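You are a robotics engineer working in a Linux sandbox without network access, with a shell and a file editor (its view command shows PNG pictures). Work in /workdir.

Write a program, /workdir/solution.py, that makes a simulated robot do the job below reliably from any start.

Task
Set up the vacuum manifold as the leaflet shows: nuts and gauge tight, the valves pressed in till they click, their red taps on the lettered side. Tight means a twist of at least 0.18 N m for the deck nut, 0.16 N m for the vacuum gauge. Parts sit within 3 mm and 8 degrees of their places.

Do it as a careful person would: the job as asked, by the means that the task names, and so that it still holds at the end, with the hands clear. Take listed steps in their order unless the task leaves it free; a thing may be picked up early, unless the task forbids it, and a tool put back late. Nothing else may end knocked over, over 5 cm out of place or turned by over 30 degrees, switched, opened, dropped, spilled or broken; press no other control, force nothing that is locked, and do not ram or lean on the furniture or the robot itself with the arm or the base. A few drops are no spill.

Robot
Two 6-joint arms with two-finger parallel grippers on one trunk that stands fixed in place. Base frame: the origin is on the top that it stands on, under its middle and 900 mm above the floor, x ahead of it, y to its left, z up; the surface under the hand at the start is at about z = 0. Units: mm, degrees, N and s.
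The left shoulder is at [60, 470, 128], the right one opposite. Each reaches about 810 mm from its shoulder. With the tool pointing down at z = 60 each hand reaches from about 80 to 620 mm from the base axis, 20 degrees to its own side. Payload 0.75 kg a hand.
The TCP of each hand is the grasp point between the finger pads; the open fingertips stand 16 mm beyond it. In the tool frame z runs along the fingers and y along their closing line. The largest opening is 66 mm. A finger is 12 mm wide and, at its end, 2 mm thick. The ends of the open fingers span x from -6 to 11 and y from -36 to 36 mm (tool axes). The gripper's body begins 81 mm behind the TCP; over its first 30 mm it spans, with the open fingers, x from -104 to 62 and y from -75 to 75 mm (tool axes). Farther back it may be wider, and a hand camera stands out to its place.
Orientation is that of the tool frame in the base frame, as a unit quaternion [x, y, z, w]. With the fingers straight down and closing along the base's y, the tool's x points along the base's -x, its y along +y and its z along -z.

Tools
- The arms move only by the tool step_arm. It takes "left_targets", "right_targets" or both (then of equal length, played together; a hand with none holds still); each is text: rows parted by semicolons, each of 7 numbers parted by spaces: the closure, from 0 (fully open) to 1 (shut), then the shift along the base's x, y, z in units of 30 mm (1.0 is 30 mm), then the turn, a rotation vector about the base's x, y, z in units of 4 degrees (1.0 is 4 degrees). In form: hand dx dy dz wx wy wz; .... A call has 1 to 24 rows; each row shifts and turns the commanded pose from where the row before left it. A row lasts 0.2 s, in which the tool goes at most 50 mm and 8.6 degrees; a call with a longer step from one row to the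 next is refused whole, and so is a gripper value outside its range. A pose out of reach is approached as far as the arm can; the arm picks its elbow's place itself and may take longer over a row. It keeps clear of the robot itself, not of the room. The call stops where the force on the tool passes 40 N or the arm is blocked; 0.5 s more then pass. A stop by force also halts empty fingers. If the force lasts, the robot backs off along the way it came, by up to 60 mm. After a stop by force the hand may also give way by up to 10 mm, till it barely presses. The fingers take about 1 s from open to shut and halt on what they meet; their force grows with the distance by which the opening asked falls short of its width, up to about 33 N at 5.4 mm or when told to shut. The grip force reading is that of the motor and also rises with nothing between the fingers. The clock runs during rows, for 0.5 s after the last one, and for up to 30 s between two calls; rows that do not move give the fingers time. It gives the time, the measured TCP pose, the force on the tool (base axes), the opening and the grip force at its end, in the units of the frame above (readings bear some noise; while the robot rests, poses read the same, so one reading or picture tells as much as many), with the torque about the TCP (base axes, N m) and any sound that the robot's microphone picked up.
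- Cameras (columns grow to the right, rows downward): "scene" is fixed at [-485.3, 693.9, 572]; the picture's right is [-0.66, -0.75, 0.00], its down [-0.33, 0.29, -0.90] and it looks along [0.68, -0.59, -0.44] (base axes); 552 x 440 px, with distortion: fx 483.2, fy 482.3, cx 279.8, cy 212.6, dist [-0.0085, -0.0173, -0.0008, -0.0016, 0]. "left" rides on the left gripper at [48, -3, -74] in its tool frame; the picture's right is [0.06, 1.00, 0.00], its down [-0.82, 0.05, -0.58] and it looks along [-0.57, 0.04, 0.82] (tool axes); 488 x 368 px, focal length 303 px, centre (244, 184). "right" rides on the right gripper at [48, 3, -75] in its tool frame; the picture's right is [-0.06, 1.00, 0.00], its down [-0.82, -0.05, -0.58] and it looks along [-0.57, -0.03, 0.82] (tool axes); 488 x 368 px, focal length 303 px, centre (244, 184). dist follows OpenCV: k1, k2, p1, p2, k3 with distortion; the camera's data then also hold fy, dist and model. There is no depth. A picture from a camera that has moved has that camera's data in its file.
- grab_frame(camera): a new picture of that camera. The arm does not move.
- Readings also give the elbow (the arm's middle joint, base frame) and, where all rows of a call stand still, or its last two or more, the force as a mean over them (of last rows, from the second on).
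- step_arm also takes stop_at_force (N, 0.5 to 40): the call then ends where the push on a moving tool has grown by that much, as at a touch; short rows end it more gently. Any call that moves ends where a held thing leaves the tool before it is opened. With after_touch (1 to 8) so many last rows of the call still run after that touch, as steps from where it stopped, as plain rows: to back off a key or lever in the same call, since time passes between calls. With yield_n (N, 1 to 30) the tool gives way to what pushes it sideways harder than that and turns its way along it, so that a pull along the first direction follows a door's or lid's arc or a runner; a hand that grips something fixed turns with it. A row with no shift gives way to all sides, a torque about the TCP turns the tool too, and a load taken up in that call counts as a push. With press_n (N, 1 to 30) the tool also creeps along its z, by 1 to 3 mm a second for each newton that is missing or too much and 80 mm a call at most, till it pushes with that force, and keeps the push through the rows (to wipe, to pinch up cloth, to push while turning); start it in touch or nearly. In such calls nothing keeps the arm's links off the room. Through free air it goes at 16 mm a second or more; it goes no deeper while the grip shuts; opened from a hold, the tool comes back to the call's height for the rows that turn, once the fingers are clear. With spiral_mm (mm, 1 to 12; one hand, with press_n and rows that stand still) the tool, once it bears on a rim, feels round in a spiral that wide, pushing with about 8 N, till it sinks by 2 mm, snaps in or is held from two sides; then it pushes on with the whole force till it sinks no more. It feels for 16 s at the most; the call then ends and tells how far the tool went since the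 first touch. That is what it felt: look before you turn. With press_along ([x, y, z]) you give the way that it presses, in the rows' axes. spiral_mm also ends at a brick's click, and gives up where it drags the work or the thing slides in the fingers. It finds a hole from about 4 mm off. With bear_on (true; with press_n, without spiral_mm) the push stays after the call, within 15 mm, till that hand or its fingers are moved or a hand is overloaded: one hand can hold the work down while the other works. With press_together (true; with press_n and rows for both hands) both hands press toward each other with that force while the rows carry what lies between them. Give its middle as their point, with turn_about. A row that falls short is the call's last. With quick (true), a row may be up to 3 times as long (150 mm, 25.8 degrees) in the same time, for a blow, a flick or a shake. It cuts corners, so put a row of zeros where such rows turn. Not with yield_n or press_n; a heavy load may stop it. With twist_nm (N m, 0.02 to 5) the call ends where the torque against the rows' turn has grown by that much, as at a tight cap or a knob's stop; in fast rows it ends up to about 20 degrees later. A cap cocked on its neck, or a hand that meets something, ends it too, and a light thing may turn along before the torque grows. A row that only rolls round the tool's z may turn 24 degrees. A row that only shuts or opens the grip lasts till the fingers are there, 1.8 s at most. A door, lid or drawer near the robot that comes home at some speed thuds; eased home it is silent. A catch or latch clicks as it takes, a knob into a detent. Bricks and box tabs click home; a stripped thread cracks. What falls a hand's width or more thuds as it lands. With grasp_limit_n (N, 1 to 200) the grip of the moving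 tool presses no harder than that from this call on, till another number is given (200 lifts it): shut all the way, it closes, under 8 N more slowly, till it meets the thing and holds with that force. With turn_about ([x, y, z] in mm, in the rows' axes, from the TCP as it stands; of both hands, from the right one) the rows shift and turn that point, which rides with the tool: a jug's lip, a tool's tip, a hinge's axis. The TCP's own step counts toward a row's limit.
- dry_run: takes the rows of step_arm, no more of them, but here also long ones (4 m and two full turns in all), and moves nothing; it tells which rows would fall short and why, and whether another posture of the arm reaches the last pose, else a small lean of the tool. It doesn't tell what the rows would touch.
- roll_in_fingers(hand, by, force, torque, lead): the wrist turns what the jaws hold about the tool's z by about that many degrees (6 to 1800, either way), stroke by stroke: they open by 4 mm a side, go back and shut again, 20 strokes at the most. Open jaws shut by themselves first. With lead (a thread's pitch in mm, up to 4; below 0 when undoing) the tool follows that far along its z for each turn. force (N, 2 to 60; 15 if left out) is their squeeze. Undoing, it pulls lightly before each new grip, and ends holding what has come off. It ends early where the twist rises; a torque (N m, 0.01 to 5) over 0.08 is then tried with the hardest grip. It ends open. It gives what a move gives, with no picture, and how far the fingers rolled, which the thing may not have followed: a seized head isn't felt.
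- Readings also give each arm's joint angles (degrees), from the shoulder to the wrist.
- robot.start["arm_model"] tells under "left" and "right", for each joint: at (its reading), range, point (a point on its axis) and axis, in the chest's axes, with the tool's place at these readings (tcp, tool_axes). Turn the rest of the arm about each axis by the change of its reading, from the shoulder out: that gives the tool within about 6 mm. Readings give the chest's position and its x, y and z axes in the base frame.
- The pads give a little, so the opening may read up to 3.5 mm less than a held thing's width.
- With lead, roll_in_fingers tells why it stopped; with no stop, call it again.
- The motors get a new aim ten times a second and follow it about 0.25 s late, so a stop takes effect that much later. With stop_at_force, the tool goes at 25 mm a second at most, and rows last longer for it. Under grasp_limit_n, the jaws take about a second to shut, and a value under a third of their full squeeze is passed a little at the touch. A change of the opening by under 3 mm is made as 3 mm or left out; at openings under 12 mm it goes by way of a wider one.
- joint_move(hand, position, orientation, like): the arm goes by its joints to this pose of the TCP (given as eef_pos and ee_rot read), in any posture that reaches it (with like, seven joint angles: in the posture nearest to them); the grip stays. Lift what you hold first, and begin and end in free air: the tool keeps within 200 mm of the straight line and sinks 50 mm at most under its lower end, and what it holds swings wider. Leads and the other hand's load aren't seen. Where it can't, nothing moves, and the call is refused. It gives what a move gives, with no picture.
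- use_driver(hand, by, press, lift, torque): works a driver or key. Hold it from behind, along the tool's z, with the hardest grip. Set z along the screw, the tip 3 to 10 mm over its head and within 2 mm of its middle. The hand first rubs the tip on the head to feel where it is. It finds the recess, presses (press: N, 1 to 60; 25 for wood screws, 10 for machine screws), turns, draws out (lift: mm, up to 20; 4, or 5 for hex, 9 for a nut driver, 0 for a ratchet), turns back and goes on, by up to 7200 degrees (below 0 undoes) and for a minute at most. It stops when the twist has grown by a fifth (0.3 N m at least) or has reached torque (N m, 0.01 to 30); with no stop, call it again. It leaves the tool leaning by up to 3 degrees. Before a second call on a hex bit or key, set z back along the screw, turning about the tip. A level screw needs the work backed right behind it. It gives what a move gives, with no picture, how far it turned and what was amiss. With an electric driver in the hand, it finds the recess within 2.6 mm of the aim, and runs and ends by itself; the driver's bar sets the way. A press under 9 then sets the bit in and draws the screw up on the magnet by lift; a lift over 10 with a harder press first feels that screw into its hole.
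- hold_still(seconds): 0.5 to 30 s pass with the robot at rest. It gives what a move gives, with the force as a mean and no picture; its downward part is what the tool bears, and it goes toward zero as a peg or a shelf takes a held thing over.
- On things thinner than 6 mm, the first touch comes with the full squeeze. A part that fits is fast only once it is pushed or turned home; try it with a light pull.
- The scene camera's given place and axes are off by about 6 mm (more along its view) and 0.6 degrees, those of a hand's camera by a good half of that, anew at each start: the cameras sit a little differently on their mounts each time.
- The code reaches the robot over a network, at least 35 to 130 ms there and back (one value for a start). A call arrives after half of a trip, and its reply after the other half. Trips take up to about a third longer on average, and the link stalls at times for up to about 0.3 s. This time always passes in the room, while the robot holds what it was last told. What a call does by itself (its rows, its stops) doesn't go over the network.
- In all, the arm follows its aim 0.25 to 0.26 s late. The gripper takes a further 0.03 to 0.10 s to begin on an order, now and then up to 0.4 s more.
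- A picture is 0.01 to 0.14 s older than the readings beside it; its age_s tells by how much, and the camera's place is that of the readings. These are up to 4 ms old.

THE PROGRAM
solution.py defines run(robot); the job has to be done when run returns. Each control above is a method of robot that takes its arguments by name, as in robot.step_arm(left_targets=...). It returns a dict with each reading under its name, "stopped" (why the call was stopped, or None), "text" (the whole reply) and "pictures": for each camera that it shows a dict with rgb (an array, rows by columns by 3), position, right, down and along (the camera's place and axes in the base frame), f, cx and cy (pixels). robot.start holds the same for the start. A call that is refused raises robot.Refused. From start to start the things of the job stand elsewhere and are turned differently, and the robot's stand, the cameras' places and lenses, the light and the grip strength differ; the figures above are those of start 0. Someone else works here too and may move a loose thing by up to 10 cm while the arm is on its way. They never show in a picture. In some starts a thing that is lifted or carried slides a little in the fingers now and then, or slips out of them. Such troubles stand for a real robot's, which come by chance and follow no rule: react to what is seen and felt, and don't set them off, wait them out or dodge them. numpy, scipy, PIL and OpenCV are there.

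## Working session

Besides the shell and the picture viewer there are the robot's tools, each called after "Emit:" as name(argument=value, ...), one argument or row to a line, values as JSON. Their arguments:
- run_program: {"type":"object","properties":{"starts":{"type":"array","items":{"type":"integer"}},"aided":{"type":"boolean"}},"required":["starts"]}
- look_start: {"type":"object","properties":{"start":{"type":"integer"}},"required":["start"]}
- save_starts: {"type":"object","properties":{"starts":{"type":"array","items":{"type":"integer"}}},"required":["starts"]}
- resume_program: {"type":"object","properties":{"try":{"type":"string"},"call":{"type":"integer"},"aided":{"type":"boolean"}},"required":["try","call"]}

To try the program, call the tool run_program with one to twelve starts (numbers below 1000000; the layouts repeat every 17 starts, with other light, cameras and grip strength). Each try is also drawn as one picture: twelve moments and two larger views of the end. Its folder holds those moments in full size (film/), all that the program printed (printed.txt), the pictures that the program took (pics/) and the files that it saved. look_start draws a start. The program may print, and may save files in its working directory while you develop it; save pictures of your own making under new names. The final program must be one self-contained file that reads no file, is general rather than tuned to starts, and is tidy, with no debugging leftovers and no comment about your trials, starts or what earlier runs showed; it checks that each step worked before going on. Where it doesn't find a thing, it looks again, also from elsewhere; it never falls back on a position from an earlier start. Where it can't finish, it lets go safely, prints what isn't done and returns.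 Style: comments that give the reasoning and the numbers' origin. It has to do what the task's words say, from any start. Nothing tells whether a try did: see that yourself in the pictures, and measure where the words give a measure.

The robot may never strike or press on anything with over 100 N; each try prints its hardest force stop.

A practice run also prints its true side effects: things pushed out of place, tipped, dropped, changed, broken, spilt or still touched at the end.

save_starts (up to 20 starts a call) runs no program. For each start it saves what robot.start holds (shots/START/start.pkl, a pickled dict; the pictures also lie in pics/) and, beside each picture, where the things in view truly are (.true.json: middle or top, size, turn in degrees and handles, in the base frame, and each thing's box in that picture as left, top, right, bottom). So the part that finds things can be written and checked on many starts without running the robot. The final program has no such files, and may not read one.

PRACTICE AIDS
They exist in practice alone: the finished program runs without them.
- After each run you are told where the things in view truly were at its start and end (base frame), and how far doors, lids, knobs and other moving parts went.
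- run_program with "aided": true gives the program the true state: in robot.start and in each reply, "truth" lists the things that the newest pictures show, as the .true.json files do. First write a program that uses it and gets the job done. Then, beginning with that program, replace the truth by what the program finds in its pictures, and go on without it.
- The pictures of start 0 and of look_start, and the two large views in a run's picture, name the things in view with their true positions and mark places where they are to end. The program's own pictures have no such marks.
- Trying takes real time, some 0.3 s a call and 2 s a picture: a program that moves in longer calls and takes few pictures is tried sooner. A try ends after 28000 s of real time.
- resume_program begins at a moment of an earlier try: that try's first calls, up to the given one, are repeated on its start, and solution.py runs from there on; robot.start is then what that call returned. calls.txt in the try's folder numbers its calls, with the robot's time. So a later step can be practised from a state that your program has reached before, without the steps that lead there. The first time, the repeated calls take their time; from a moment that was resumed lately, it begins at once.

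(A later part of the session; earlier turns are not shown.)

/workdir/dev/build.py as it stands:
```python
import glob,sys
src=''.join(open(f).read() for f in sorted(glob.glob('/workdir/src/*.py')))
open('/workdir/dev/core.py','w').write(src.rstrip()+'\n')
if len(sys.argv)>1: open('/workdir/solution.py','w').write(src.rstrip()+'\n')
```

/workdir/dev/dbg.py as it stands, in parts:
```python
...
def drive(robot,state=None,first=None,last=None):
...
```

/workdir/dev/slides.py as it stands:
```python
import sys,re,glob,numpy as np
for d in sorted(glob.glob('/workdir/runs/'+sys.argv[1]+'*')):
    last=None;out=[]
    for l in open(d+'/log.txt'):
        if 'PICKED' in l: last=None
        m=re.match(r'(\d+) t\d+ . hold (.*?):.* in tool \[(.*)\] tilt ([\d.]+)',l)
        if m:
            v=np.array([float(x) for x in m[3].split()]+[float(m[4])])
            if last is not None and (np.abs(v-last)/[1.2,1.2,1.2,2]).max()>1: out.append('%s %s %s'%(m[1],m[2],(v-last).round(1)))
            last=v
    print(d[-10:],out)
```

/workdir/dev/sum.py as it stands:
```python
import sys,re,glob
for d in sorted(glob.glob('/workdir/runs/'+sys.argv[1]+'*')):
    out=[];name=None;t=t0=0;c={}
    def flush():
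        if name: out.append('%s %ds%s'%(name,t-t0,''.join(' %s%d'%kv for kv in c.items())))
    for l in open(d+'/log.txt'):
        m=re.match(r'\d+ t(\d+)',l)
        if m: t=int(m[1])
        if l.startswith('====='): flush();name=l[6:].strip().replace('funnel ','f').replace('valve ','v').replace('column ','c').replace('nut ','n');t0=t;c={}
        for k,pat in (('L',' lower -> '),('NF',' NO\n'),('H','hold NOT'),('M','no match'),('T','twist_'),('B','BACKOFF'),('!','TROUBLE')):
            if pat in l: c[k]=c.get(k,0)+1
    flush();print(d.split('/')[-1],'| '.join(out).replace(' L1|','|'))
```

```bash
cd /workdir; cat runs/039_start36/log.txt | cut -c1-200
```

```text
===== valve 4
557 t896 l look vrack:0.93/460
559 t898 l look vrack:0.90/414
564 t905 l approach miss [-0.15  0.05  0.32  0.09 -0.32 -0.22]
565 t906 l stop_a=12 tips [361.24 463.75  32.37] F [2.1 0.5 4.8] Tz -0.05 j6 12 w 31.5  
567 t908 l PICKED valve 4 w 12.5 heading -12 lean 0
569 t910 l hold valve 4:93/112 0.80 in tool [ 3.4  -0.27 41.26] tilt 1.1 w 12.5
571 t914 l hold valve 4:93/113 0.80 in tool [ 3.45 -0.39 41.39] tilt 1.4 w 12.5
572 t914 l look base:0.83/799 v4:0.78/114
574 t915 l hold valve 4:80/113 0.73 in tool [ 2.95 -0.37 41.65] tilt 1.0 w 12.5
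579 t922 l approach miss [ 0.23  0.42 -0.03  0.02 -0.12 -0.12]
580 t924 l stop_a=6 tips [261.85 234.25  92.09] F [-0.9  1.2 -6.6] Tz 0.0 j6 -41 w 12.5 row 6: F  
581 t925 l stop_a=6 tips [261.65 234.36  92.07] F [ 0.8 -0.2 -4.1] Tz 0.03 j6 -41 w 12.5 row 5: F  
581 t925 l lower -> height 5.3 miss [-0.38 -0.13]
582 t925 l hold valve 4:81/112 0.76 in tool [ 3.25 -0.46 41.47] tilt 1.1 w 12.5
584 t930 l press_=15 tips [260.98 233.69  87.41] F [ 0.6 -1.4 20.6] Tz -0.03 j6 -27 w 12.5  
585 t932 l press_=1 tips [260.43 233.99  87.31] F [-1.3  1.3  0.7] Tz -0.03 j6 -27 w 12.5  
588 t934 l look base:0.82/944
588 t934 l SEAT valve 4:119/143 0.81 [ -0.05  -0.18   3.58   3.17  -0.13 -14.27] base (247.0 145.4 -0.1 yaw -97.5 tilt 0.1)
595 t944 l approach miss [ 0.12  0.19 -0.15 -0.13  0.16  0.15]
596 t946 l press_=30 tips [262.04 232.62 102.88] F [ 0.1  0.5 35.7] Tz -0.01 j6 -28 w 5.8  heard: snap
597 t948 l press_=1 tips [258.1  236.49 102.85] F [-1.6  4.1  2.7] Tz -0.02 j6 -28 w 5.2  
600 t951 l look base:0.84/893
600 t951 l SEAT valve 4:129/140 0.88 [  0.15  -0.08  -0.05   1.39  -0.82 -14.71] base (247.3 145.2 -0.1 yaw -97.4 tilt 0.1)
603 t954 l look base:0.85/1340
605 t956 l look base:0.84/994
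610 t962 l approach miss [ 0.28 -0.38  0.04 -0.17 -0.07  0.15]
611 t964 l stop_a=12 tips [261.23 233.69  86.17] F [ 1.1 -1.5  4.3] Tz 0.01 j6 -25 w 32.2  
613 t966 l PICKED valve 4 w 12.5 heading -23 lean 1
617 t970 l look base:0.86/854
617 t970 l SEAT valve 4:122/142 0.85 [ 0.18 -0.09  0.32  0.76 -1.08 -0.89] base (247.1 145.6 -0.1 yaw -97.5 tilt 0.1)
== state valve4 call 617
===== column 1
620 t976 l look vrack:0.96/402
622 t977 l look vrack:0.93/342
627 t983 l approach miss [-0.01  0.18  0.21 -0.02 -0.23  0.23]
628 t985 l stop_a=12 tips [237.78 536.    26.63] F [1.2 1.9 5.2] Tz 0.01 j6 3 w 31.5  
630 t986 l PICKED column 1 w 11.5 heading 18 lean 0
632 t988 l hold column 1:56/71 0.84 in tool [ 1.91  0.11 35.69] tilt 0.2 w 11.5
634 t994 l hold column 1:39/68 0.71 in tool [ 1.55  0.02 34.68] tilt 0.6 w 11.0
635 t994 l look base:0.81/1505 c1:0.71/68
637 t996 l hold column 1:42/68 0.73 in tool [ 1.71  0.02 34.36] tilt 0.7 w 11.0
642 t1002 l approach miss [-0.48  0.02  0.38 -0.1  -0.05 -0.11]
643 t1004 l stop_a=6 tips [244.44 115.79 109.79] F [-2.1  5.  -2. ] Tz 0.0 j6 -53 w 11.0 row 8: F  
643 t1004 l lower -> height -0.6 miss [-0.2   0.31]
644 t1004 l hold column 1:42/68 0.72 in tool [ 1.94 -0.23 34.17] tilt 0.9 w 11.0
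645 t1008 l press_=3 tips [244.33 115.66 109.57] F [ 1.1 -0.8  2.9] Tz -0.01 j6 -54 w 11.0  
646 t1010 l press_=1 tips [244.33 115.67 109.58] F [ 1.5 -1.1  3.9] Tz -0.03 j6 -54 w 11.0  
649 t1013 l look base:0.80/1385
649 t1013 l SEAT column 1:92/125 0.77 [ 0.11 -0.38 -0.23  0.16 -0.01 -0.  ] base (247.0 145.2 -0.1 yaw -97.4 tilt 0.0)
== state column1 call 649
```

```bash
cd /workdir; python dev/build.py x; python -m pyflakes solution.py 2>&1 | head; wc solution.py; cat > dev/full.py <<'EOF'
import sys; sys.path.insert(0,'/workdir/dev')
from dbg import *
def run(robot):
    sys.stdout=open('log.txt','w',buffering=1)
    drive(robot)
EOF
```

```text
python3.13: No module named pyflakes
 1716  9952 83832 solution.py
```

Emit:
run_program(
  starts=[46],
)

```text
start 46: the program ran to its end; ended at 1512 s after 994 calls; force stops 0; side effects: none; picture: runs/040_start46/film.png
truly, at the start (base frame, mm): manifold base middle [210.0, 95.0, 42.0], turned -69.0 degrees; waste trough middle [234.0, -147.0, 22.0], turned -1.0 degrees; manifold deck middle [275.0, 365.0, 6.0], turned 6.0 degrees; spin column middle [224.0, 506.0, 26.0], turned -86.0 degrees; column funnel middle [237.0, -219.0, 34.0], turned -88.0 degrees; spin column middle [269.0, 509.0, 26.0], turned -86.0 degrees; column funnel middle [282.0, -218.0, 34.0], turned -88.0 degrees; spin column middle [314.0, 511.0, 26.0], turned -86.0 degrees; column funnel middle [327.0, -216.0, 34.0], turned -88.0 degrees; spin column middle [359.0, 514.0, 26.0], turned -86.0 degrees; column funnel middle [372.0, -215.0, 34.0], turned -88.0 degrees; deck nut middle [107.0, -228.0, 8.0], turned -107.0 degrees; deck nut middle [123.0, -301.0, 8.0], turned -60.0 degrees; vacuum gauge middle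 [334.0, -291.0, 18.0], turned -62.0 degrees; luer valve middle [224.0, 460.0, 29.0], turned -86.0 degrees; luer valve middle [269.0, 463.0, 29.0], turned -86.0 degrees
truly, at the end (base frame, mm): manifold base middle [206.0, 95.0, 42.0], turned -70.0 degrees; manifold deck middle [195.0, 124.0, 66.0], turned -70.0 degrees; spin column middle [215.0, 68.0, 111.0], turned -69.0 degrees; column funnel middle [215.0, 68.0, 145.0], turned -114.0 degrees; spin column middle [201.0, 105.0, 111.0], turned -70.0 degrees; column funnel middle [201.0, 105.0, 145.0], turned -115.0 degrees; spin column middle [188.0, 143.0, 111.0], turned -69.0 degrees; column funnel middle [188.0, 143.0, 145.0], turned -112.0 degrees; spin column middle [173.0, 181.0, 111.0], turned -71.0 degrees; column funnel middle [173.0, 181.0, 145.0], turned -85.0 degrees; deck nut middle [160.0, 222.0, 80.0], turned -175.0 degrees; deck nut middle [231.0, 25.0, 80.0], turned -118.0 degrees; vacuum gauge middle [254.0, -38.0, 68.0], turned -34.0 degrees; luer valve middle [212.0, 67.0, 82.0], turned -69.0 degrees; luer valve middle [199.0, 104.0, 82.0], turned -70.0 degrees; luer valve middle [185.0, 142.0, 82.0], turned -69.0 degrees
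The manifold is set up.
```

```bash
cd /workdir; cp dev/full.py solution.py
```

```text
(no output)
```

Emit:
run_program(
  starts=[47,48,49,50,51,52,53,54,55,56,57,58],
)

```text
start 47: the program ran to its end; ended at 1565 s after 1015 calls; force stops 0; side effects: none; picture: runs/041_start47/film.png
truly, at the start (base frame, mm): manifold base middle [217.0, 135.0, 42.0], turned -80.0 degrees; waste trough middle [272.0, -118.0, 22.0], turned -9.0 degrees; manifold deck middle [311.0, 408.0, 6.0], turned 1.0 degrees; spin column middle [218.0, 532.0, 26.0], turned -93.0 degrees; column funnel middle [112.0, -225.0, 34.0], turned -87.0 degrees; spin column middle [263.0, 530.0, 26.0], turned -93.0 degrees; column funnel middle [157.0, -222.0, 34.0], turned -87.0 degrees; spin column middle [307.0, 527.0, 26.0], turned -93.0 degrees; column funnel middle [202.0, -220.0, 34.0], turned -87.0 degrees; spin column middle [352.0, 525.0, 26.0], turned -93.0 degrees; column funnel middle [247.0, -218.0, 34.0], turned -87.0 degrees; deck nut middle [134.0, -327.0, 8.0], turned -59.0 degrees; deck nut middle [276.0, -292.0, 8.0], turned -67.0 degrees; vacuum gauge middle [423.0, -244.0, 18.0], turned -95.0 degrees; luer valve middle [212.0, 487.0, 29.0], turned -93.0 degrees; luer valve middle [257.0, 485.0, 29.0], turned -93.0 degrees
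truly, at the end (base frame, mm): manifold base middle [210.0, 135.0, 42.0], turned -78.0 degrees; manifold deck middle [203.0, 164.0, 66.0], turned -78.0 degrees; spin column middle [216.0, 105.0, 111.0], turned -99.0 degrees; column funnel middle [215.0, 105.0, 145.0], turned -5.0 degrees; spin column middle [207.0, 144.0, 111.0], turned -99.0 degrees; column funnel middle [206.0, 144.0, 145.0], turned -138.0 degrees; spin column middle [198.0, 183.0, 112.0], turned -102.0 degrees; column funnel middle [198.0, 184.0, 146.0], turned -151.0 degrees; spin column middle [190.0, 222.0, 111.0], turned -96.0 degrees; column funnel middle [190.0, 222.0, 145.0], turned -109.0 degrees; deck nut middle [181.0, 267.0, 80.0], turned -12.0 degrees; deck nut middle [226.0, 62.0, 80.0], turned -128.0 degrees; vacuum gauge middle [240.0, -4.0, 68.0], turned -16.0 degrees; luer valve middle [213.0, 104.0, 82.0], turned -77.0 degrees; luer valve middle [204.0, 144.0, 83.0], turned -77.0 degrees; luer valve middle [196.0, 183.0, 83.0], turned -78.0 degrees

start 48: the program ran to its end; ended at 1455 s after 982 calls; force stops 0; side effects: none; picture: runs/041_start48/film.png
truly, at the start (base frame, mm): manifold base middle [258.0, 91.0, 42.0], turned -94.0 degrees; waste trough middle [279.0, -130.0, 22.0], turned 1.0 degrees; manifold deck middle [250.0, 330.0, 6.0], turned -7.0 degrees; spin column middle [278.0, 514.0, 26.0], turned -85.0 degrees; column funnel middle [265.0, -205.0, 34.0], turned -87.0 degrees; spin column middle [323.0, 518.0, 26.0], turned -85.0 degrees; column funnel middle [310.0, -203.0, 34.0], turned -87.0 degrees; spin column middle [367.0, 522.0, 26.0], turned -85.0 degrees; column funnel middle [355.0, -201.0, 34.0], turned -87.0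 degrees; spin column middle [412.0, 527.0, 26.0], turned -85.0 degrees; column funnel middle [400.0, -199.0, 34.0], turned -87.0 degrees; deck nut middle [183.0, -307.0, 8.0], turned -89.0 degrees; deck nut middle [326.0, -324.0, 8.0], turned -53.0 degrees; vacuum gauge middle [390.0, -311.0, 18.0], turned -95.0 degrees; luer valve middle [279.0, 469.0, 29.0], turned -85.0 degrees; luer valve middle [324.0, 473.0, 29.0], turned -85.0 degrees
truly, at the end (base frame, mm): manifold base middle [256.0, 90.0, 42.0], turned -94.0 degrees; manifold deck middle [257.0, 121.0, 66.0], turned -94.0 degrees; spin column middle [253.0, 61.0, 111.0], turned -93.0 degrees; column funnel middle [252.0, 61.0, 145.0], turned -33.0 degrees; spin column middle [256.0, 101.0, 111.0], turned -95.0 degrees; column funnel middle [256.0, 101.0, 145.0], turned -155.0 degrees; spin column middle [259.0, 141.0, 111.0], turned -94.0 degrees; column funnel middle [259.0, 141.0, 145.0], turned -157.0 degrees; spin column middle [260.0, 181.0, 111.0], turned -94.0 degrees; column funnel middle [260.0, 181.0, 145.0], turned -78.0 degrees; deck nut middle [251.0, 16.0, 80.0], turned -69.0 degrees; deck nut middle [265.0, 225.0, 80.0], turned -45.0 degrees; vacuum gauge middle [246.0, -51.0, 68.0], turned -20.0 degrees; luer valve middle [250.0, 61.0, 83.0], turned -93.0 degrees; luer valve middle [253.0, 101.0, 83.0], turned -94.0 degrees; luer valve middle [256.0, 141.0, 82.0], turned -94.0 degrees

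start 49: the program ran to its end; ended at 1470 s after 998 calls; force stops 0; side effects: none; picture: runs/041_start49/film.png
truly, at the start (base frame, mm): manifold base middle [195.0, 123.0, 42.0], turned -72.0 degrees; waste trough middle [196.0, -127.0, 22.0], turned -2.0 degrees; manifold deck middle [356.0, 372.0, 6.0], turned 3.0 degrees; spin column middle [238.0, 514.0, 26.0], turned -94.0 degrees; column funnel middle [212.0, -196.0, 34.0], turned -102.0 degrees; spin column middle [282.0, 511.0, 26.0], turned -94.0 degrees; column funnel middle [256.0, -205.0, 34.0], turned -102.0 degrees; spin column middle [327.0, 508.0, 26.0], turned -94.0 degrees; column funnel middle [300.0, -215.0, 34.0], turned -102.0 degrees; spin column middle [372.0, 505.0, 26.0], turned -94.0 degrees; column funnel middle [344.0, -224.0, 34.0], turned -102.0 degrees; deck nut middle [125.0, -186.0, 8.0], turned -71.0 degrees; deck nut middle [143.0, -292.0, 8.0], turned -61.0 degrees; vacuum gauge middle [318.0, -309.0, 18.0], turned -104.0 degrees; luer valve middle [232.0, 469.0, 29.0], turned -94.0 degrees; luer valve middle [277.0, 466.0, 29.0], turned -94.0 degrees
truly, at the end (base frame, mm): manifold base middle [189.0, 131.0, 42.0], turned -73.0 degrees; manifold deck middle [180.0, 160.0, 66.0], turned -73.0 degrees; column funnel middle [197.0, 103.0, 145.0], turned 2.0 degrees; column funnel middle [186.0, 141.0, 145.0], turned -141.0 degrees; column funnel middle [174.0, 179.0, 145.0], turned -104.0 degrees; spin column middle [163.0, 217.0, 111.0], turned -89.0 degrees; column funnel middle [163.0, 217.0, 145.0], turned -87.0 degrees; deck nut middle [149.0, 259.0, 80.0], turned 7.0 degrees; deck nut middle [212.0, 59.0, 80.0], turned 125.0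 degrees; vacuum gauge middle [232.0, -5.0, 68.0], turned -41.0 degrees; luer valve middle [195.0, 102.0, 83.0], turned -73.0 degrees; luer valve middle [183.0, 140.0, 82.0], turned -73.0 degrees; luer valve middle [172.0, 178.0, 82.0], turned -73.0 degrees; luer valve middle [160.0, 216.0, 82.0], turned -72.0 degrees; wide parts block middle [305.0, 487.0, 9.0], turned -94.0 degrees; narrow parts block middle [281.0, -208.0, 9.0], turned -102.0 degrees

start 50: the program ran to its end; ended at 1449 s after 951 calls; force stops 1, the hardest at 41 N; side effects: none; picture: runs/041_start50/film.png
truly, at the start (base frame, mm): manifold base middle [219.0, 127.0, 42.0], turned -97.0 degrees; waste trough middle [212.0, -111.0, 22.0], turned -9.0 degrees; manifold deck middle [308.0, 375.0, 6.0], turned -9.0 degrees; spin column middle [310.0, 525.0, 26.0], turned -93.0 degrees; column funnel middle [309.0, -226.0, 34.0], turned -81.0 degrees; spin column middle [355.0, 522.0, 26.0], turned -93.0 degrees; column funnel middle [353.0, -218.0, 34.0], turned -81.0 degrees; spin column middle [400.0, 519.0, 26.0], turned -93.0 degrees; column funnel middle [398.0, -211.0, 34.0], turned -81.0 degrees; spin column middle [445.0, 517.0, 26.0], turned -93.0 degrees; column funnel middle [442.0, -204.0, 34.0], turned -81.0 degrees; deck nut middle [87.0, -162.0, 8.0], turned -71.0 degrees; deck nut middle [136.0, -255.0, 8.0], turned -125.0 degrees; vacuum gauge middle [343.0, -339.0, 18.0], turned -110.0 degrees; luer valve middle [305.0, 480.0, 29.0], turned -93.0 degrees; luer valve middle [350.0, 477.0, 29.0], turned -93.0 degrees
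truly, at the end (base frame, mm): manifold base middle [214.0, 130.0, 42.0], turned -96.0 degrees; manifold deck middle [218.0, 160.0, 66.0], turned -96.0 degrees; spin column middle [211.0, 101.0, 111.0], turned -116.0 degrees; column funnel middle [211.0, 100.0, 145.0], turned -111.0 degrees; spin column middle [215.0, 140.0, 111.0], turned -116.0 degrees; column funnel middle [214.0, 140.0, 145.0], turned -168.0 degrees; column funnel middle [219.0, 179.0, 145.0], turned -138.0 degrees; column funnel middle [223.0, 219.0, 145.0], turned -127.0 degrees; deck nut middle [206.0, 55.0, 80.0], turned -88.0 degrees; vacuum gauge middle [199.0, -12.0, 68.0], turned -63.0 degrees; luer valve middle [208.0, 101.0, 83.0], turned -97.0 degrees; luer valve middle [212.0, 140.0, 83.0], turned -97.0 degrees; wide parts block middle [376.0, 498.0, 9.0], turned -93.0 degrees; narrow parts block middle [378.0, -212.0, 9.0], turned -81.0 degrees; tip box lid middle [560.0, -299.0, 56.0], turned to -0.0 degrees (shut 0.0, open 110.0); tip box middle [560.0, -300.0, 20.0], turned -180.0 degrees
truly, parts that move: tip box lid turns from 0 (shut) to 110 (open) degrees: -0 at the start, -0 to -0 on the way, -0 at the end

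start 51: the program ran to its end; ended at 1502 s after 1042 calls; force stops 0; side effects: none; picture: runs/041_start51/film.png
truly, at the start (base frame, mm): manifold base middle [272.0, 159.0, 42.0], turned -104.0 degrees; waste trough middle [259.0, -90.0, 22.0], turned 28.0 degrees; manifold deck middle [290.0, 379.0, 6.0], turned -1.0 degrees; spin column middle [211.0, 528.0, 26.0], turned -97.0 degrees; column funnel middle [152.0, -205.0, 34.0], turned -92.0 degrees; spin column middle [256.0, 522.0, 26.0], turned -97.0 degrees; column funnel middle [197.0, -206.0, 34.0], turned -92.0 degrees; spin column middle [300.0, 517.0, 26.0], turned -97.0 degrees; column funnel middle [242.0, -207.0, 34.0], turned -92.0 degrees; spin column middle [345.0, 512.0, 26.0], turned -97.0 degrees; column funnel middle [287.0, -209.0, 34.0], turned -92.0 degrees; deck nut middle [226.0, -322.0, 8.0], turned -101.0 degrees; vacuum gauge middle [342.0, -308.0, 18.0], turned -58.0 degrees; luer valve middle [203.0, 483.0, 29.0], turned -97.0 degrees; luer valve middle [247.0, 478.0, 29.0], turned -97.0 degrees; luer valve middle [292.0, 473.0, 29.0], turned -97.0 degrees
truly, at the end (base frame, mm): manifold base middle [264.0, 164.0, 42.0], turned -101.0 degrees; manifold deck middle [269.0, 193.0, 66.0], turned 79.0 degrees; column funnel middle [257.0, 135.0, 145.0], turned -27.0 degrees; column funnel middle [264.0, 174.0, 145.0], turned -27.0 degrees; spin column middle [272.0, 213.0, 111.0], turned -124.0 degrees; column funnel middle [272.0, 213.0, 145.0], turned 170.0 degrees; spin column middle [280.0, 252.0, 111.0], turned -120.0 degrees; column funnel middle [279.0, 252.0, 145.0], turned 152.0 degrees; deck nut middle [290.0, 296.0, 80.0], turned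 -39.0 degrees; deck nut middle [249.0, 90.0, 80.0], turned -60.0 degrees; vacuum gauge middle [236.0, 24.0, 68.0], turned -49.0 degrees; luer valve middle [277.0, 253.0, 82.0], turned -102.0 degrees; wide parts block middle [275.0, 497.0, 9.0], turned -97.0 degrees; narrow parts block middle [221.0, -204.0, 9.0], turned -92.0 degrees; tip box lid middle [560.0, -299.0, 56.0], turned to -0.0 degrees (shut 0.0, open 110.0); tip box middle [560.0, -300.0, 20.0], turned -180.0 degrees
truly, parts that move: tip box lid turns from 0 (shut) to 110 (open) degrees: -0 at the start, -0 to -0 on the way, -0 at the end

start 52: the program ran to its end; ended at 1478 s after 975 calls; force stops 0; side effects: none; picture: runs/041_start52/film.png
truly, at the start (base frame, mm): manifold base middle [246.0, 137.0, 42.0], turned -79.0 degrees; waste trough middle [284.0, -114.0, 22.0], turned 8.0 degrees; manifold deck middle [326.0, 357.0, 6.0], turned 0.0 degrees; spin column middle [267.0, 514.0, 26.0], turned -89.0 degrees; column funnel middle [207.0, -199.0, 34.0], turned -88.0 degrees; spin column middle [312.0, 515.0, 26.0], turned -89.0 degrees; column funnel middle [252.0, -197.0, 34.0], turned -88.0 degrees; spin column middle [357.0, 516.0, 26.0], turned -89.0 degrees; column funnel middle [297.0, -196.0, 34.0], turned -88.0 degrees; spin column middle [402.0, 517.0, 26.0], turned -89.0 degrees; column funnel middle [342.0, -194.0, 34.0], turned -88.0 degrees; deck nut middle [109.0, -211.0, 8.0], turned -77.0 degrees; deck nut middle [133.0, -273.0, 8.0], turned -108.0 degrees; vacuum gauge middle [427.0, -252.0, 18.0], turned -123.0 degrees; luer valve middle [265.0, 468.0, 29.0], turned -89.0 degrees; luer valve middle [310.0, 470.0, 29.0], turned -89.0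 degrees
truly, at the end (base frame, mm): manifold base middle [240.0, 136.0, 42.0], turned -80.0 degrees; manifold deck middle [234.0, 165.0, 66.0], turned -80.0 degrees; spin column middle [244.0, 106.0, 111.0], turned -98.0 degrees; column funnel middle [243.0, 106.0, 145.0], turned -7.0 degrees; spin column middle [237.0, 146.0, 111.0], turned -99.0 degrees; column funnel middle [237.0, 146.0, 145.0], turned -141.0 degrees; spin column middle [230.0, 185.0, 111.0], turned -80.0 degrees; column funnel middle [230.0, 185.0, 145.0], turned -142.0 degrees; spin column middle [223.0, 224.0, 112.0], turned -80.0 degrees; column funnel middle [223.0, 224.0, 146.0], turned -94.0 degrees; deck nut middle [252.0, 62.0, 80.0], turned -119.0 degrees; deck nut middle [217.0, 269.0, 80.0], turned -113.0 degrees; vacuum gauge middle [263.0, -4.0, 68.0], turned -42.0 degrees; luer valve middle [241.0, 106.0, 82.0], turned -80.0 degrees; luer valve middle [234.0, 145.0, 82.0], turned -81.0 degrees; luer valve middle [228.0, 185.0, 82.0], turned -81.0 degrees

start 53: the program ran to its end; ended at 1251 s after 593 calls; force stops 0; side effects: none; picture: runs/041_start53/film.png
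truly, at the start (base frame, mm): manifold base middle [253.0, 141.0, 42.0], turned -97.0 degrees; waste trough middle [230.0, -104.0, 22.0], turned -12.0 degrees; manifold deck middle [299.0, 366.0, 6.0], turned 0.0 degrees; spin column middle [235.0, 533.0, 26.0], turned -102.0 degrees; column funnel middle [123.0, -218.0, 34.0], turned -94.0 degrees; spin column middle [279.0, 524.0, 26.0], turned -102.0 degrees; column funnel middle [168.0, -222.0, 34.0], turned -94.0 degrees; spin column middle [323.0, 515.0, 26.0], turned -102.0 degrees; column funnel middle [212.0, -225.0, 34.0], turned -94.0 degrees; spin column middle [367.0, 506.0, 26.0], turned -102.0 degrees; column funnel middle [257.0, -228.0, 34.0], turned -94.0 degrees; deck nut middle [261.0, -319.0, 8.0], turned -56.0 degrees; vacuum gauge middle [382.0, -330.0, 18.0], turned -80.0 degrees; luer valve middle [222.0, 490.0, 29.0], turned -102.0 degrees; luer valve middle [267.0, 481.0, 29.0], turned -102.0 degrees; luer valve middle [311.0, 472.0, 29.0], turned -102.0 degrees
truly, at the end (base frame, mm): manifold base middle [250.0, 142.0, 42.0], turned -97.0 degrees; manifold deck middle [253.0, 172.0, 66.0], turned 83.0 degrees; spin column middle [235.0, 533.0, 26.0], turned -102.0 degrees; column funnel middle [123.0, -218.0, 34.0], turned -94.0 degrees; spin column middle [279.0, 524.0, 26.0], turned -102.0 degrees; column funnel middle [168.0, -222.0, 34.0], turned -94.0 degrees; spin column middle [323.0, 515.0, 26.0], turned -102.0 degrees; column funnel middle [212.0, -225.0, 34.0], turned -94.0 degrees; spin column middle [367.0, 506.0, 26.0], turned -102.0 degrees; column funnel middle [257.0, -228.0, 34.0], turned -94.0 degrees; deck nut middle [265.0, 277.0, 80.0], turned 180.0 degrees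; deck nut middle [242.0, 68.0, 80.0], turned -137.0 degrees; vacuum gauge middle [277.0, -284.0, 22.0], turned -101.0 degrees; luer valve middle [222.0, 490.0, 29.0], turned -102.0 degrees; luer valve middle [267.0, 481.0, 29.0], turned -102.0 degrees; luer valve middle [311.0, 472.0, 29.0], turned -102.0 degrees

start 54: the program ran to its end; ended at 1508 s after 1016 calls; force stops 0; side effects: none; picture: runs/041_start54/film.png
truly, at the start (base frame, mm): manifold base middle [230.0, 111.0, 42.0], turned -107.0 degrees; waste trough middle [315.0, -147.0, 22.0], turned -3.0 degrees; manifold deck middle [256.0, 380.0, 6.0], turned 11.0 degrees; spin column middle [224.0, 522.0, 26.0], turned -87.0 degrees; column funnel middle [241.0, -220.0, 34.0], turned -93.0 degrees; spin column middle [269.0, 524.0, 26.0], turned -87.0 degrees; column funnel middle [286.0, -223.0, 34.0], turned -93.0 degrees; spin column middle [314.0, 527.0, 26.0], turned -87.0 degrees; column funnel middle [331.0, -225.0, 34.0], turned -93.0 degrees; spin column middle [358.0, 529.0, 26.0], turned -87.0 degrees; column funnel middle [375.0, -227.0, 34.0], turned -93.0 degrees; deck nut middle [301.0, -336.0, 8.0], turned -94.0 degrees; deck nut middle [177.0, -299.0, 8.0], turned -100.0 degrees; vacuum gauge middle [446.0, -177.0, 18.0], turned -101.0 degrees; luer valve middle [223.0, 477.0, 29.0], turned -87.0 degrees; luer valve middle [268.0, 479.0, 29.0], turned -87.0 degrees
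truly, at the end (base frame, mm): manifold base middle [226.0, 113.0, 42.0], turned -106.0 degrees; manifold deck middle [234.0, 141.0, 66.0], turned -106.0 degrees; spin column middle [217.0, 84.0, 111.0], turned -105.0 degrees; column funnel middle [216.0, 84.0, 145.0], turned -44.0 degrees; spin column middle [228.0, 122.0, 111.0], turned -126.0 degrees; column funnel middle [228.0, 122.0, 145.0], turned 180.0 degrees; spin column middle [239.0, 160.0, 111.0], turned -124.0 degrees; column funnel middle [239.0, 161.0, 145.0], turned -121.0 degrees; spin column middle [250.0, 198.0, 111.0], turned -124.0 degrees; column funnel middle [250.0, 198.0, 145.0], turned -122.0 degrees; deck nut middle [263.0, 243.0, 80.0], turned -28.0 degrees; deck nut middle [205.0, 41.0, 80.0], turned -1.0 degrees; vacuum gauge middle [186.0, -23.0, 68.0], turned -89.0 degrees; luer valve middle [214.0, 84.0, 83.0], turned -105.0 degrees; luer valve middle [225.0, 123.0, 82.0], turned -106.0 degrees; luer valve middle [236.0, 161.0, 82.0], turned -107.0 degrees

start 55: the program ran to its end; ended at 1613 s after 1106 calls; force stops 1, the hardest at 40 N; side effects: none; picture: runs/041_start55/film.png
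truly, at the start (base frame, mm): manifold base middle [228.0, 164.0, 42.0], turned -80.0 degrees; waste trough middle [173.0, -115.0, 22.0], turned 12.0 degrees; manifold deck middle [297.0, 392.0, 6.0], turned 0.0 degrees; spin column middle [245.0, 527.0, 26.0], turned -95.0 degrees; column funnel middle [323.0, -211.0, 34.0], turned -89.0 degrees; spin column middle [290.0, 523.0, 26.0], turned -95.0 degrees; column funnel middle [368.0, -210.0, 34.0], turned -89.0 degrees; spin column middle [334.0, 519.0, 26.0], turned -95.0 degrees; column funnel middle [413.0, -210.0, 34.0], turned -89.0 degrees; spin column middle [379.0, 515.0, 26.0], turned -95.0 degrees; column funnel middle [458.0, -209.0, 34.0], turned -89.0 degrees; deck nut middle [122.0, -223.0, 8.0], turned -117.0 degrees; deck nut middle [152.0, -322.0, 8.0], turned -98.0 degrees; vacuum gauge middle [217.0, -213.0, 18.0], turned -54.0 degrees; luer valve middle [238.0, 483.0, 29.0], turned -95.0 degrees; luer valve middle [283.0, 478.0, 29.0], turned -95.0 degrees
truly, at the end (base frame, mm): manifold base middle [225.0, 164.0, 42.0], turned -80.0 degrees; manifold deck middle [219.0, 194.0, 66.0], turned -80.0 degrees; spin column middle [229.0, 135.0, 111.0], turned -100.0 degrees; column funnel middle [229.0, 135.0, 145.0], turned -6.0 degrees; spin column middle [222.0, 175.0, 111.0], turned -101.0 degrees; column funnel middle [222.0, 175.0, 145.0], turned -152.0 degrees; spin column middle [214.0, 214.0, 111.0], turned -101.0 degrees; column funnel middle [214.0, 214.0, 145.0], turned -155.0 degrees; spin column middle [208.0, 253.0, 111.0], turned -102.0 degrees; column funnel middle [207.0, 253.0, 145.0], turned -113.0 degrees; deck nut middle [238.0, 90.0, 80.0], turned -122.0 degrees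; vacuum gauge middle [249.0, 24.0, 68.0], turned -20.0 degrees; luer valve middle [226.0, 135.0, 82.0], turned -81.0 degrees; luer valve middle [219.0, 174.0, 83.0], turned -80.0 degrees; luer valve middle [212.0, 213.0, 83.0], turned -80.0 degrees; luer valve middle [205.0, 253.0, 82.0], turned -81.0 degrees

start 56: the program ran to its end; ended at 1914 s after 1133 calls; force stops 2, the hardest at 46 N; side effects: none; picture: runs/041_start56/film.png
truly, at the start (base frame, mm): manifold base middle [195.0, 142.0, 42.0], turned -73.0 degrees; waste trough middle [283.0, -97.0, 22.0], turned 20.0 degrees; manifold deck middle [298.0, 389.0, 6.0], turned -1.0 degrees; spin column middle [216.0, 521.0, 26.0], turned -97.0 degrees; column funnel middle [203.0, -223.0, 34.0], turned -90.0 degrees; spin column middle [261.0, 516.0, 26.0], turned -97.0 degrees; column funnel middle [248.0, -223.0, 34.0], turned -90.0 degrees; spin column middle [306.0, 511.0, 26.0], turned -97.0 degrees; column funnel middle [293.0, -224.0, 34.0], turned -90.0 degrees; spin column middle [350.0, 506.0, 26.0], turned -97.0 degrees; column funnel middle [338.0, -224.0, 34.0], turned -90.0 degrees; deck nut middle [141.0, -204.0, 8.0], turned -82.0 degrees; deck nut middle [317.0, -311.0, 8.0], turned -75.0 degrees; vacuum gauge middle [447.0, -262.0, 18.0], turned -121.0 degrees; luer valve middle [208.0, 477.0, 29.0], turned -97.0 degrees; luer valve middle [253.0, 472.0, 29.0], turned -97.0 degrees
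truly, at the end (base frame, mm): manifold base middle [193.0, 143.0, 42.0], turned -73.0 degrees; manifold deck middle [184.0, 171.0, 66.0], turned -73.0 degrees; spin column middle [201.0, 114.0, 111.0], turned -102.0 degrees; column funnel middle [203.0, -223.0, 34.0], turned -90.0 degrees; spin column middle [189.0, 152.0, 111.0], turned -102.0 degrees; column funnel middle [248.0, -223.0, 34.0], turned -90.0 degrees; spin column middle [178.0, 190.0, 111.0], turned -90.0 degrees; column funnel middle [293.0, -224.0, 34.0], turned -90.0 degrees; spin column middle [65.0, 146.0, 7.0], turned -28.0 degrees; column funnel middle [338.0, -224.0, 34.0], turned -90.0 degrees; deck nut middle [154.0, 272.0, 80.0], turned 15.0 degrees; deck nut middle [215.0, 71.0, 80.0], turned 113.0 degrees; vacuum gauge middle [235.0, 7.0, 68.0], turned -7.0 degrees; luer valve middle [199.0, 113.0, 83.0], turned -72.0 degrees; luer valve middle [187.0, 151.0, 83.0], turned -72.0 degrees; luer valve middle [175.0, 189.0, 83.0], turned -72.0 degrees

start 57: the program ran to its end; ended at 1303 s after 890 calls; force stops 0; side effects: none; picture: runs/041_start57/film.png
truly, at the start (base frame, mm): manifold base middle [190.0, 148.0, 42.0], turned -70.0 degrees; waste trough middle [210.0, -85.0, 22.0], turned -4.0 degrees; manifold deck middle [323.0, 382.0, 6.0], turned 3.0 degrees; column funnel middle [173.0, -218.0, 34.0], turned -94.0 degrees; spin column middle [235.0, 518.0, 26.0], turned -84.0 degrees; column funnel middle [218.0, -221.0, 34.0], turned -94.0 degrees; spin column middle [280.0, 523.0, 26.0], turned -84.0 degrees; column funnel middle [263.0, -223.0, 34.0], turned -94.0 degrees; spin column middle [325.0, 527.0, 26.0], turned -84.0 degrees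; column funnel middle [308.0, -226.0, 34.0], turned -94.0 degrees; deck nut middle [99.0, -221.0, 8.0], turned -76.0 degrees; deck nut middle [360.0, -215.0, 8.0], turned -90.0 degrees; vacuum gauge middle [348.0, -334.0, 18.0], turned -81.0 degrees; luer valve middle [237.0, 473.0, 29.0], turned -84.0 degrees; luer valve middle [281.0, 478.0, 29.0], turned -84.0 degrees; luer valve middle [326.0, 482.0, 29.0], turned -84.0 degrees
truly, at the end (base frame, mm): manifold base middle [187.0, 147.0, 42.0], turned -72.0 degrees; manifold deck middle [177.0, 176.0, 66.0], turned -72.0 degrees; spin column middle [196.0, 119.0, 111.0], turned -52.0 degrees; column funnel middle [196.0, 119.0, 145.0], turned 2.0 degrees; spin column middle [183.0, 157.0, 111.0], turned -72.0 degrees; column funnel middle [183.0, 157.0, 145.0], turned -132.0 degrees; spin column middle [171.0, 195.0, 111.0], turned -72.0 degrees; column funnel middle [170.0, 195.0, 145.0], turned -102.0 degrees; spin column middle [158.0, 233.0, 111.0], turned -71.0 degrees; column funnel middle [158.0, 232.0, 145.0], turned -111.0 degrees; deck nut middle [144.0, 275.0, 80.0], turned -51.0 degrees; deck nut middle [211.0, 75.0, 80.0], turned 25.0 degrees; vacuum gauge middle [232.0, 12.0, 68.0], turned -14.0 degrees; luer valve middle [193.0, 118.0, 82.0], turned -71.0 degrees; luer valve middle [181.0, 156.0, 82.0], turned -71.0 degrees; luer valve middle [168.0, 194.0, 82.0], turned -72.0 degrees

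start 58: the program ran to its end; ended at 1517 s after 1025 calls; force stops 1, the hardest at 42 N; side effects: none; picture: runs/041_start58/film.png
truly, at the start (base frame, mm): manifold base middle [233.0, 101.0, 42.0], turned -91.0 degrees; waste trough middle [275.0, -135.0, 22.0], turned 2.0 degrees; manifold deck middle [245.0, 345.0, 6.0], turned 0.0 degrees; spin column middle [219.0, 507.0, 26.0], turned -89.0 degrees; column funnel middle [206.0, -202.0, 34.0], turned -96.0 degrees; spin column middle [264.0, 508.0, 26.0], turned -89.0 degrees; column funnel middle [250.0, -206.0, 34.0], turned -96.0 degrees; spin column middle [309.0, 509.0, 26.0], turned -89.0 degrees; column funnel middle [295.0, -211.0, 34.0], turned -96.0 degrees; spin column middle [354.0, 510.0, 26.0], turned -89.0 degrees; column funnel middle [340.0, -215.0, 34.0], turned -96.0 degrees; deck nut middle [69.0, -249.0, 8.0], turned -120.0 degrees; deck nut middle [145.0, -230.0, 8.0], turned -102.0 degrees; vacuum gauge middle [434.0, -240.0, 18.0], turned -112.0 degrees; luer valve middle [216.0, 462.0, 29.0], turned -89.0 degrees; luer valve middle [261.0, 463.0, 29.0], turned -89.0 degrees
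truly, at the end (base frame, mm): manifold base middle [226.0, 104.0, 42.0], turned -89.0 degrees; manifold deck middle [226.0, 134.0, 66.0], turned -89.0 degrees; spin column middle [227.0, 74.0, 111.0], turned -134.0 degrees; column funnel middle [226.0, 74.0, 145.0], turned -27.0 degrees; spin column middle [226.0, 114.0, 111.0], turned -109.0 degrees; column funnel middle [225.0, 114.0, 145.0], turned -153.0 degrees; spin column middle [225.0, 154.0, 111.0], turned -112.0 degrees; column funnel middle [225.0, 154.0, 145.0], turned -103.0 degrees; spin column middle [224.0, 193.0, 111.0], turned -88.0 degrees; column funnel middle [224.0, 193.0, 145.0], turned -89.0 degrees; deck nut middle [227.0, 29.0, 80.0], turned 173.0 degrees; deck nut middle [224.0, 239.0, 80.0], turned -115.0 degrees; vacuum gauge middle [228.0, -38.0, 68.0], turned -107.0 degrees; luer valve middle [224.0, 74.0, 82.0], turned -88.0 degrees; luer valve middle [223.0, 114.0, 82.0], turned -90.0 degrees; luer valve middle [222.0, 154.0, 83.0], turned -88.0 degrees
```

```bash
cd /workdir; python dev/sum.py 041 | sed 's/ [0-9]*s|/|/g' | cut -c1-420; grep -H BACKOFF runs/041*/log.txt | sed 's/runs.041_//; s/.log.txt//' | cut -c1-190; python dev/slides.py 041 | cut -c1-300
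```

```text
041_start47 survey 46s NF8| waste trough 149s M1 NF1 B1 L4 H1| deck| n1 248s L2 T9| n2 241s L2 T9| gauge 152s L1 T6| v1| v2| v3| v4| c1| c2| c3| c4| f1 94s L2| f2| f3| f4| check of f1| check of f2| check of f3| tidying up 33s L1
041_start48 survey 45s NF8| waste trough 88s L2| deck| n1 193s L2 H1 T9| n2 195s L2 T8| gauge 170s M1 L1 T6| v1| v2| v3| v4| c1| c2| c3| c4| f1 100s L2| f2| f3| f4| check of f1| check of f2| check of f3| tidying up 37s L1
041_start49 survey 45s NF8| waste trough 142s L7| deck 64s B1| n1 235s L2 H1 T9| n2 219s L2 T9| gauge 129s L1 T6| v1| v2| v3| v4| c1| c2| c3| c4| f1 84s L2| f2| f3| f4| check of f1| check of f2| check of f3| tidying up 34s L1
041_start50 survey 42s NF6| waste trough| deck 48s M1| n1 220s L2 H1 T9| n2 254s L2 T9| gauge 136s L1 T6| v1| v2| v3| v4| c1| c2| c3| c4| f1 90s L2| f2| f3| f4| check of f1| check of f2| check of f3| tidying up 34s L1
041_start51 survey 57s NF9| waste trough| deck 51s L1 M1| n1 234s L2 T9| n2 217s L2 T8| gauge 196s L5 T6| v1| v2| v3| v4| c1| c2| c3| c4| f1 99s L2| f2| f3| f4| check of f1| check of f2| check of f3| tidying up 33s L1
041_start52 survey 38s NF5| waste trough| deck| n1 254s L2 H1 T9| n2 202s L2 T8| gauge 188s L3 T6| v1| v2| v3| v4| c1| c2| c3| c4| f1 86s L2| f2| f3| f4| check of f1| check of f2| check of f3| tidying up 34s L1
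041_start53 survey 42s NF9| waste trough| deck 51s L1 M1| n1 210s L2 T9| n2 207s L2 T8| gauge 674s B6 M5 NF95 !1
041_start54 survey 50s NF10| waste trough 96s L2| deck| n1 234s L2 T9| n2 218s L2 T8| gauge 138s L1 T6| v1 94s L2| v2| v3| v4| c1| c2| c3| c4| f1 84s L2| f2| f3| f4| check of f1| check of f2| check of f3| tidying up 35s L1
041_start55 survey 44s NF7| waste trough 121s L5| deck 73s B1| n1 219s L2 T8| n2 271s L2 T9| gauge 175s L1 T6| v1| v2| v3| v4| c1| c2| c3| c4| f1 89s L2| f2| f3| f4| check of f1| check of f2| check of f3| tidying up 35s L1
041_start56 survey 43s NF7| waste trough 97s L2| deck 38s L1 M1| n1 204s L2 T8| n2 298s L2 M1 NF1 B3 T8| gauge 171s L1 T6| v1| v2| v3| v4| c1| c2| c3| c4 695s L1 B6 NF100 !1
041_start57 survey 50s NF8| waste trough| deck| n1 211s L2 T9| n2 212s B1 L2 T9| gauge 141s L2 T6| v1| v2| v3| v4| c1| c2| c3| c4| f1 85s L2| f2| f3| f4| check of f1| check of f2| check of f3| tidying up 32s L1
041_start58 survey 37s NF5| waste trough 159s L5 M1 NF1| deck| n1 227s L2 H1 T8| n2 248s L2 T8| gauge 127s L1 T6| v1| v2| v3| v4| c1| c2| c3| c4| f1 89s L2 M1| f2| f3| f4| check of f1| check of f2| check of f3| tidying up 33s L1
start47:waste trough: the waste trough is out of the left arm's reach BACKOFF insist:1673 > lay:1582 > take:1430 > pick:1309
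start49:deck: the deck slipped out of the fingers BACKOFF insist:1673 > lay:1582 > take:1431 > lift:1339 > move:1006 > follow:989 > play:975 > send:960
start53:gauge: the gauge slipped out of the fingers BACKOFF insist:1673 > fasten:1593 > take:1431 > lift:1339 > move:1006 > follow:989 > play:975 > send:960
start53:gauge: cannot find the gauge BACKOFF insist:1673 > fasten:1593 > take:1430 > pick:1317 > in_place:1230 > relocate:1240
start53:gauge: cannot find the gauge BACKOFF insist:1673 > fasten:1593 > take:1430 > pick:1314 > in_place:1230 > relocate:1240
start53:gauge: cannot find the gauge BACKOFF insist:1673 > fasten:1593 > take:1430 > pick:1314 > in_place:1230 > relocate:1240
start53:gauge: cannot find the gauge BACKOFF insist:1673 > fasten:1593 > take:1430 > pick:1314 > in_place:1230 > relocate:1240
start53:gauge: cannot find the gauge BACKOFF insist:1673 > fasten:1593 > take:1430 > pick:1314 > in_place:1230 > relocate:1240
start55:deck: the deck slipped out of the fingers BACKOFF insist:1673 > lay:1583 > fit:1455 > travel:1091 > move:1006 > follow:989 > play:975 > send:960
start56:nut 2: the left arm did not get there: out of reach BACKOFF insist:1673 > fasten:1593 > take:1430 > pick:1319 > approach:1029 > glide:1010 > play:975 > send:962
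start56:nut 2: the left arm did not get there: out of reach BACKOFF insist:1673 > fasten:1593 > take:1430 > pick:1316 > move:1006 > follow:989 > play:975 > send:962
start56:nut 2: the left arm did not get there: out of reach BACKOFF insist:1673 > fasten:1593 > take:1430 > pick:1316 > move:1006 > follow:989 > play:975 > send:962
start56:column 4: the column 4 does not show at its place BACKOFF insist:1673 > lay:1587 > confirm:1565 > misfit:1494
start56:column 4: cannot find the column 4 BACKOFF insist:1673 > lay:1582 > take:1426 > relocate:1240
start56:column 4: cannot find the column 4 BACKOFF insist:1673 > lay:1582 > take:1426 > relocate:1240
start56:column 4: cannot find the column 4 BACKOFF insist:1673 > lay:1582 > take:1426 > relocate:1240
start56:column 4: cannot find the column 4 BACKOFF insist:1673 > lay:1582 > take:1426 > relocate:1240
start56:column 4: cannot find the column 4 BACKOFF insist:1673 > lay:1582 > take:1426 > relocate:1240
start57:nut 2: the right arm cannot reach [ 363. -215.   52.] BACKOFF insist:1673 > fasten:1593 > take:1428 > pass_left:1417 > pick:1316 > move:1006 > line:1001
41_start47 []
41_start48 []
41_start49 ['47 waste trough [ 2.6 -0.5  3.9  0.7]', '67 waste trough [-0.5  0.4  1.3  0. ]', '108 waste trough [ 1.6 -0.1  1.   2.7]', '110 waste trough [-0.7 -0.1  0.8 -2.6]']
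41_start50 []
41_start51 ['677 valve 4 [-1.3 -0.4 -0.   0.6]']
41_start52 []
41_start53 []
41_start54 ['98 deck [-0.5 -0.  -0.1  3.5]']
41_start55 []
41_start56 ['36 waste trough [-0.5  0.1  0.2 -2.5]', '332 nut 2 [0.7 0.  1.7 0.2]']
41_start57 []
41_start58 ['62 waste trough [ 1.9 -0.1  2.2  1.4]', '64 waste trough [ 0.8 -0.  -0.9  2.7]', '74 waste trough [-2.  -0.2  0.8 -4.2]', '76 waste trough [ 0.8 -0.  -0.7  2.8]', '91 waste trough [-0.7 -0.1  2.5 -1.8]', '103 waste trough [-5.1 -0.3  0.4 -7.7]', '117 waste trough [-1.2  0.   1.  -2.3]',
```

```bash
cd /workdir; grep -A32 "===== gauge" runs/041_start53/log.txt | cut -c1-200; echo; grep -A62 "===== column 4" runs/041_start56/log.txt | cut -c1-200
```

```text
===== gauge
334 t577 r look gauge:0.75/228
336 t579 r look gauge:0.76/234
341 t586 r approach miss [ 0.3  -0.03 -0.34  0.24  0.01  0.05]
342 t587 r stop_a=12 tips [ 380.71 -330.     14.71] F [1.4 0.1 3.6] Tz 0.02 j6 7 w 65.7  
344 t590 r PICKED gauge w 42.4 heading 14 lean 0
gauge: the gauge slipped out of the fingers BACKOFF insist:1673 > fasten:1593 > take:1431 > lift:1339 > move:1006 > follow:989 > play:975 > send:960
351 t599 r look frack:0.95/237
351 t599 r find gauge (375.4 -329.6 5.6 yaw -0.1 tilt 1.4)
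354 t604 r look gauge:0.70/219
   no match gauge 0.03
356 t606 r look 
356 t606 r find gauge NO
359 t612 r look frack:0.93/215
359 t612 r find gauge NO
361 t618 r look base:0.78/147 frack:0.74/131
361 t618 r find gauge NO
364 t627 r look 
364 t627 r find gauge NO
367 t636 r look base:0.89/791 vrack:0.93/48
367 t636 r find gauge NO
369 t640 r look base:0.86/632 frack:0.83/533
369 t640 r find gauge NO
371 t644 r look base:0.86/469 frack:0.85/321
371 t644 r find gauge NO
373 t651 r look 
373 t651 r find gauge NO
376 t659 r look frack:0.82/589
376 t659 r find gauge NO
379 t670 r look frack:0.78/209
379 t670 r find gauge NO
381 t676 r look frack:0.80/326 base:0.63/163
381 t676 r find gauge NO

===== column 4
848 t1222 l look vrack:0.94/214
850 t1223 l look vrack:0.86/219
855 t1229 l approach miss [-0.54 -0.29 -1.16  0.02  0.27  0.25]
856 t1231 l stop_a=12 tips [361.05 500.88  28.82] F [ 0.9 -1.6  4.6] Tz -0.01 j6 4 w 31.6  stops so far: 2, the hardest at 46 N
858 t1233 l PICKED column 4 w 12.4 heading 7 lean 1
860 t1234 l hold column 4:57/78 0.77 in tool [ 4.    0.06 38.27] tilt 1.1 w 12.4
862 t1239 l hold column 4:67/78 0.89 in tool [ 3.92  0.04 38.09] tilt 0.8 w 12.4
863 t1239 l look base:0.74/939 c4:0.90/77 vrack:0.85/45
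865 t1240 l hold column 4:61/78 0.77 in tool [ 4.09  0.01 38.08] tilt 1.1 w 12.4
870 t1247 l approach miss [-0.03 -0.38  1.15 -0.67 -0.19  0.  ]
871 t1249 l stop_a=6 tips [174.17 226.95 114.19] F [-1.1  0.2 -1.7] Tz -0.06 j6 -81 w 12.4 row 8: F  stops so far: 2, the hardest at 46 N
871 t1249 l lower -> height -0.7 miss [-0.29 -0.07]
872 t1249 l hold column 4:66/80 0.85 in tool [ 4.63 -0.04 37.74] tilt 1.7 w 12.4
873 t1252 l press_=3 tips [174.37 227.36 114.04] F [-0.8  1.1  0.5] Tz -0.03 j6 -81 w 12.4  stops so far: 2, the hardest at 46 N
874 t1254 l press_=1 tips [174.37 227.36 113.94] F [0.  1.6 5.7] Tz 0.02 j6 -81 w 12.4  stops so far: 2, the hardest at 46 N
877 t1256 l look base:0.75/974
880 t1260 l look base:0.68/1215 vrack:0.58/49
883 t1263 l look base:0.66/1347 vrack:0.96/42
column 4: the column 4 does not show at its place BACKOFF insist:1673 > lay:1587 > confirm:1565 > misfit:1494
886 t1271 l look base:0.73/1275
886 t1271 l find column 4 NO
888 t1276 l look base:0.68/974
888 t1276 l find column 4 NO
890 t1283 l look base:0.76/1243
890 t1283 l find column 4 NO
893 t1294 l look base:0.77/1311 vrack:0.91/141
893 t1294 l find column 4 NO
897 t1308 l look base:0.75/1338
897 t1308 l find column 4 NO
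899 t1314 l look base:0.71/1426 frack:0.94/57
899 t1314 l find column 4 NO
901 t1320 l look vrack:0.98/151
901 t1320 l find column 4 NO
903 t1325 l look vrack:0.96/229
903 t1325 l find column 4 NO
905 t1328 l look vrack:0.99/174 base:0.62/156
905 t1328 l find column 4 NO
907 t1333 l look base:0.69/1427
907 t1333 l find column 4 NO
909 t1339 l look base:0.72/1292 frack:0.87/314
909 t1339 l find column 4 NO
911 t1344 l look base:0.75/1265 frack:0.61/46
911 t1344 l find column 4 NO
916 t1356 r look base:0.77/1543 vrack:0.86/57
916 t1356 r find column 4 NO
918 t1360 r look base:0.72/1065 vrack:0.93/59
918 t1360 r find column 4 NO
920 t1363 r look base:0.72/879 frack:0.84/537
920 t1363 r find column 4 NO
922 t1366 r look base:0.80/603 frack:0.86/446
922 t1366 r find column 4 NO
924 t1371 r look frack:0.89/246
924 t1371 r find column 4 NO
927 t1379 r look frack:0.89/413
927 t1379 r find column 4 NO
930 t1388 r look frack:0.85/489
930 t1388 r find column 4 NO
932 t1393 r look frack:0.83/386 base:0.68/207
932 t1393 r find column 4 NO
column 4: cannot find the column 4 BACKOFF insist:1673 > lay:1582 > take:1426 > relocate:1240
936 t1401 l look base:0.69/1263
936 t1401 l find column 4 NO
```

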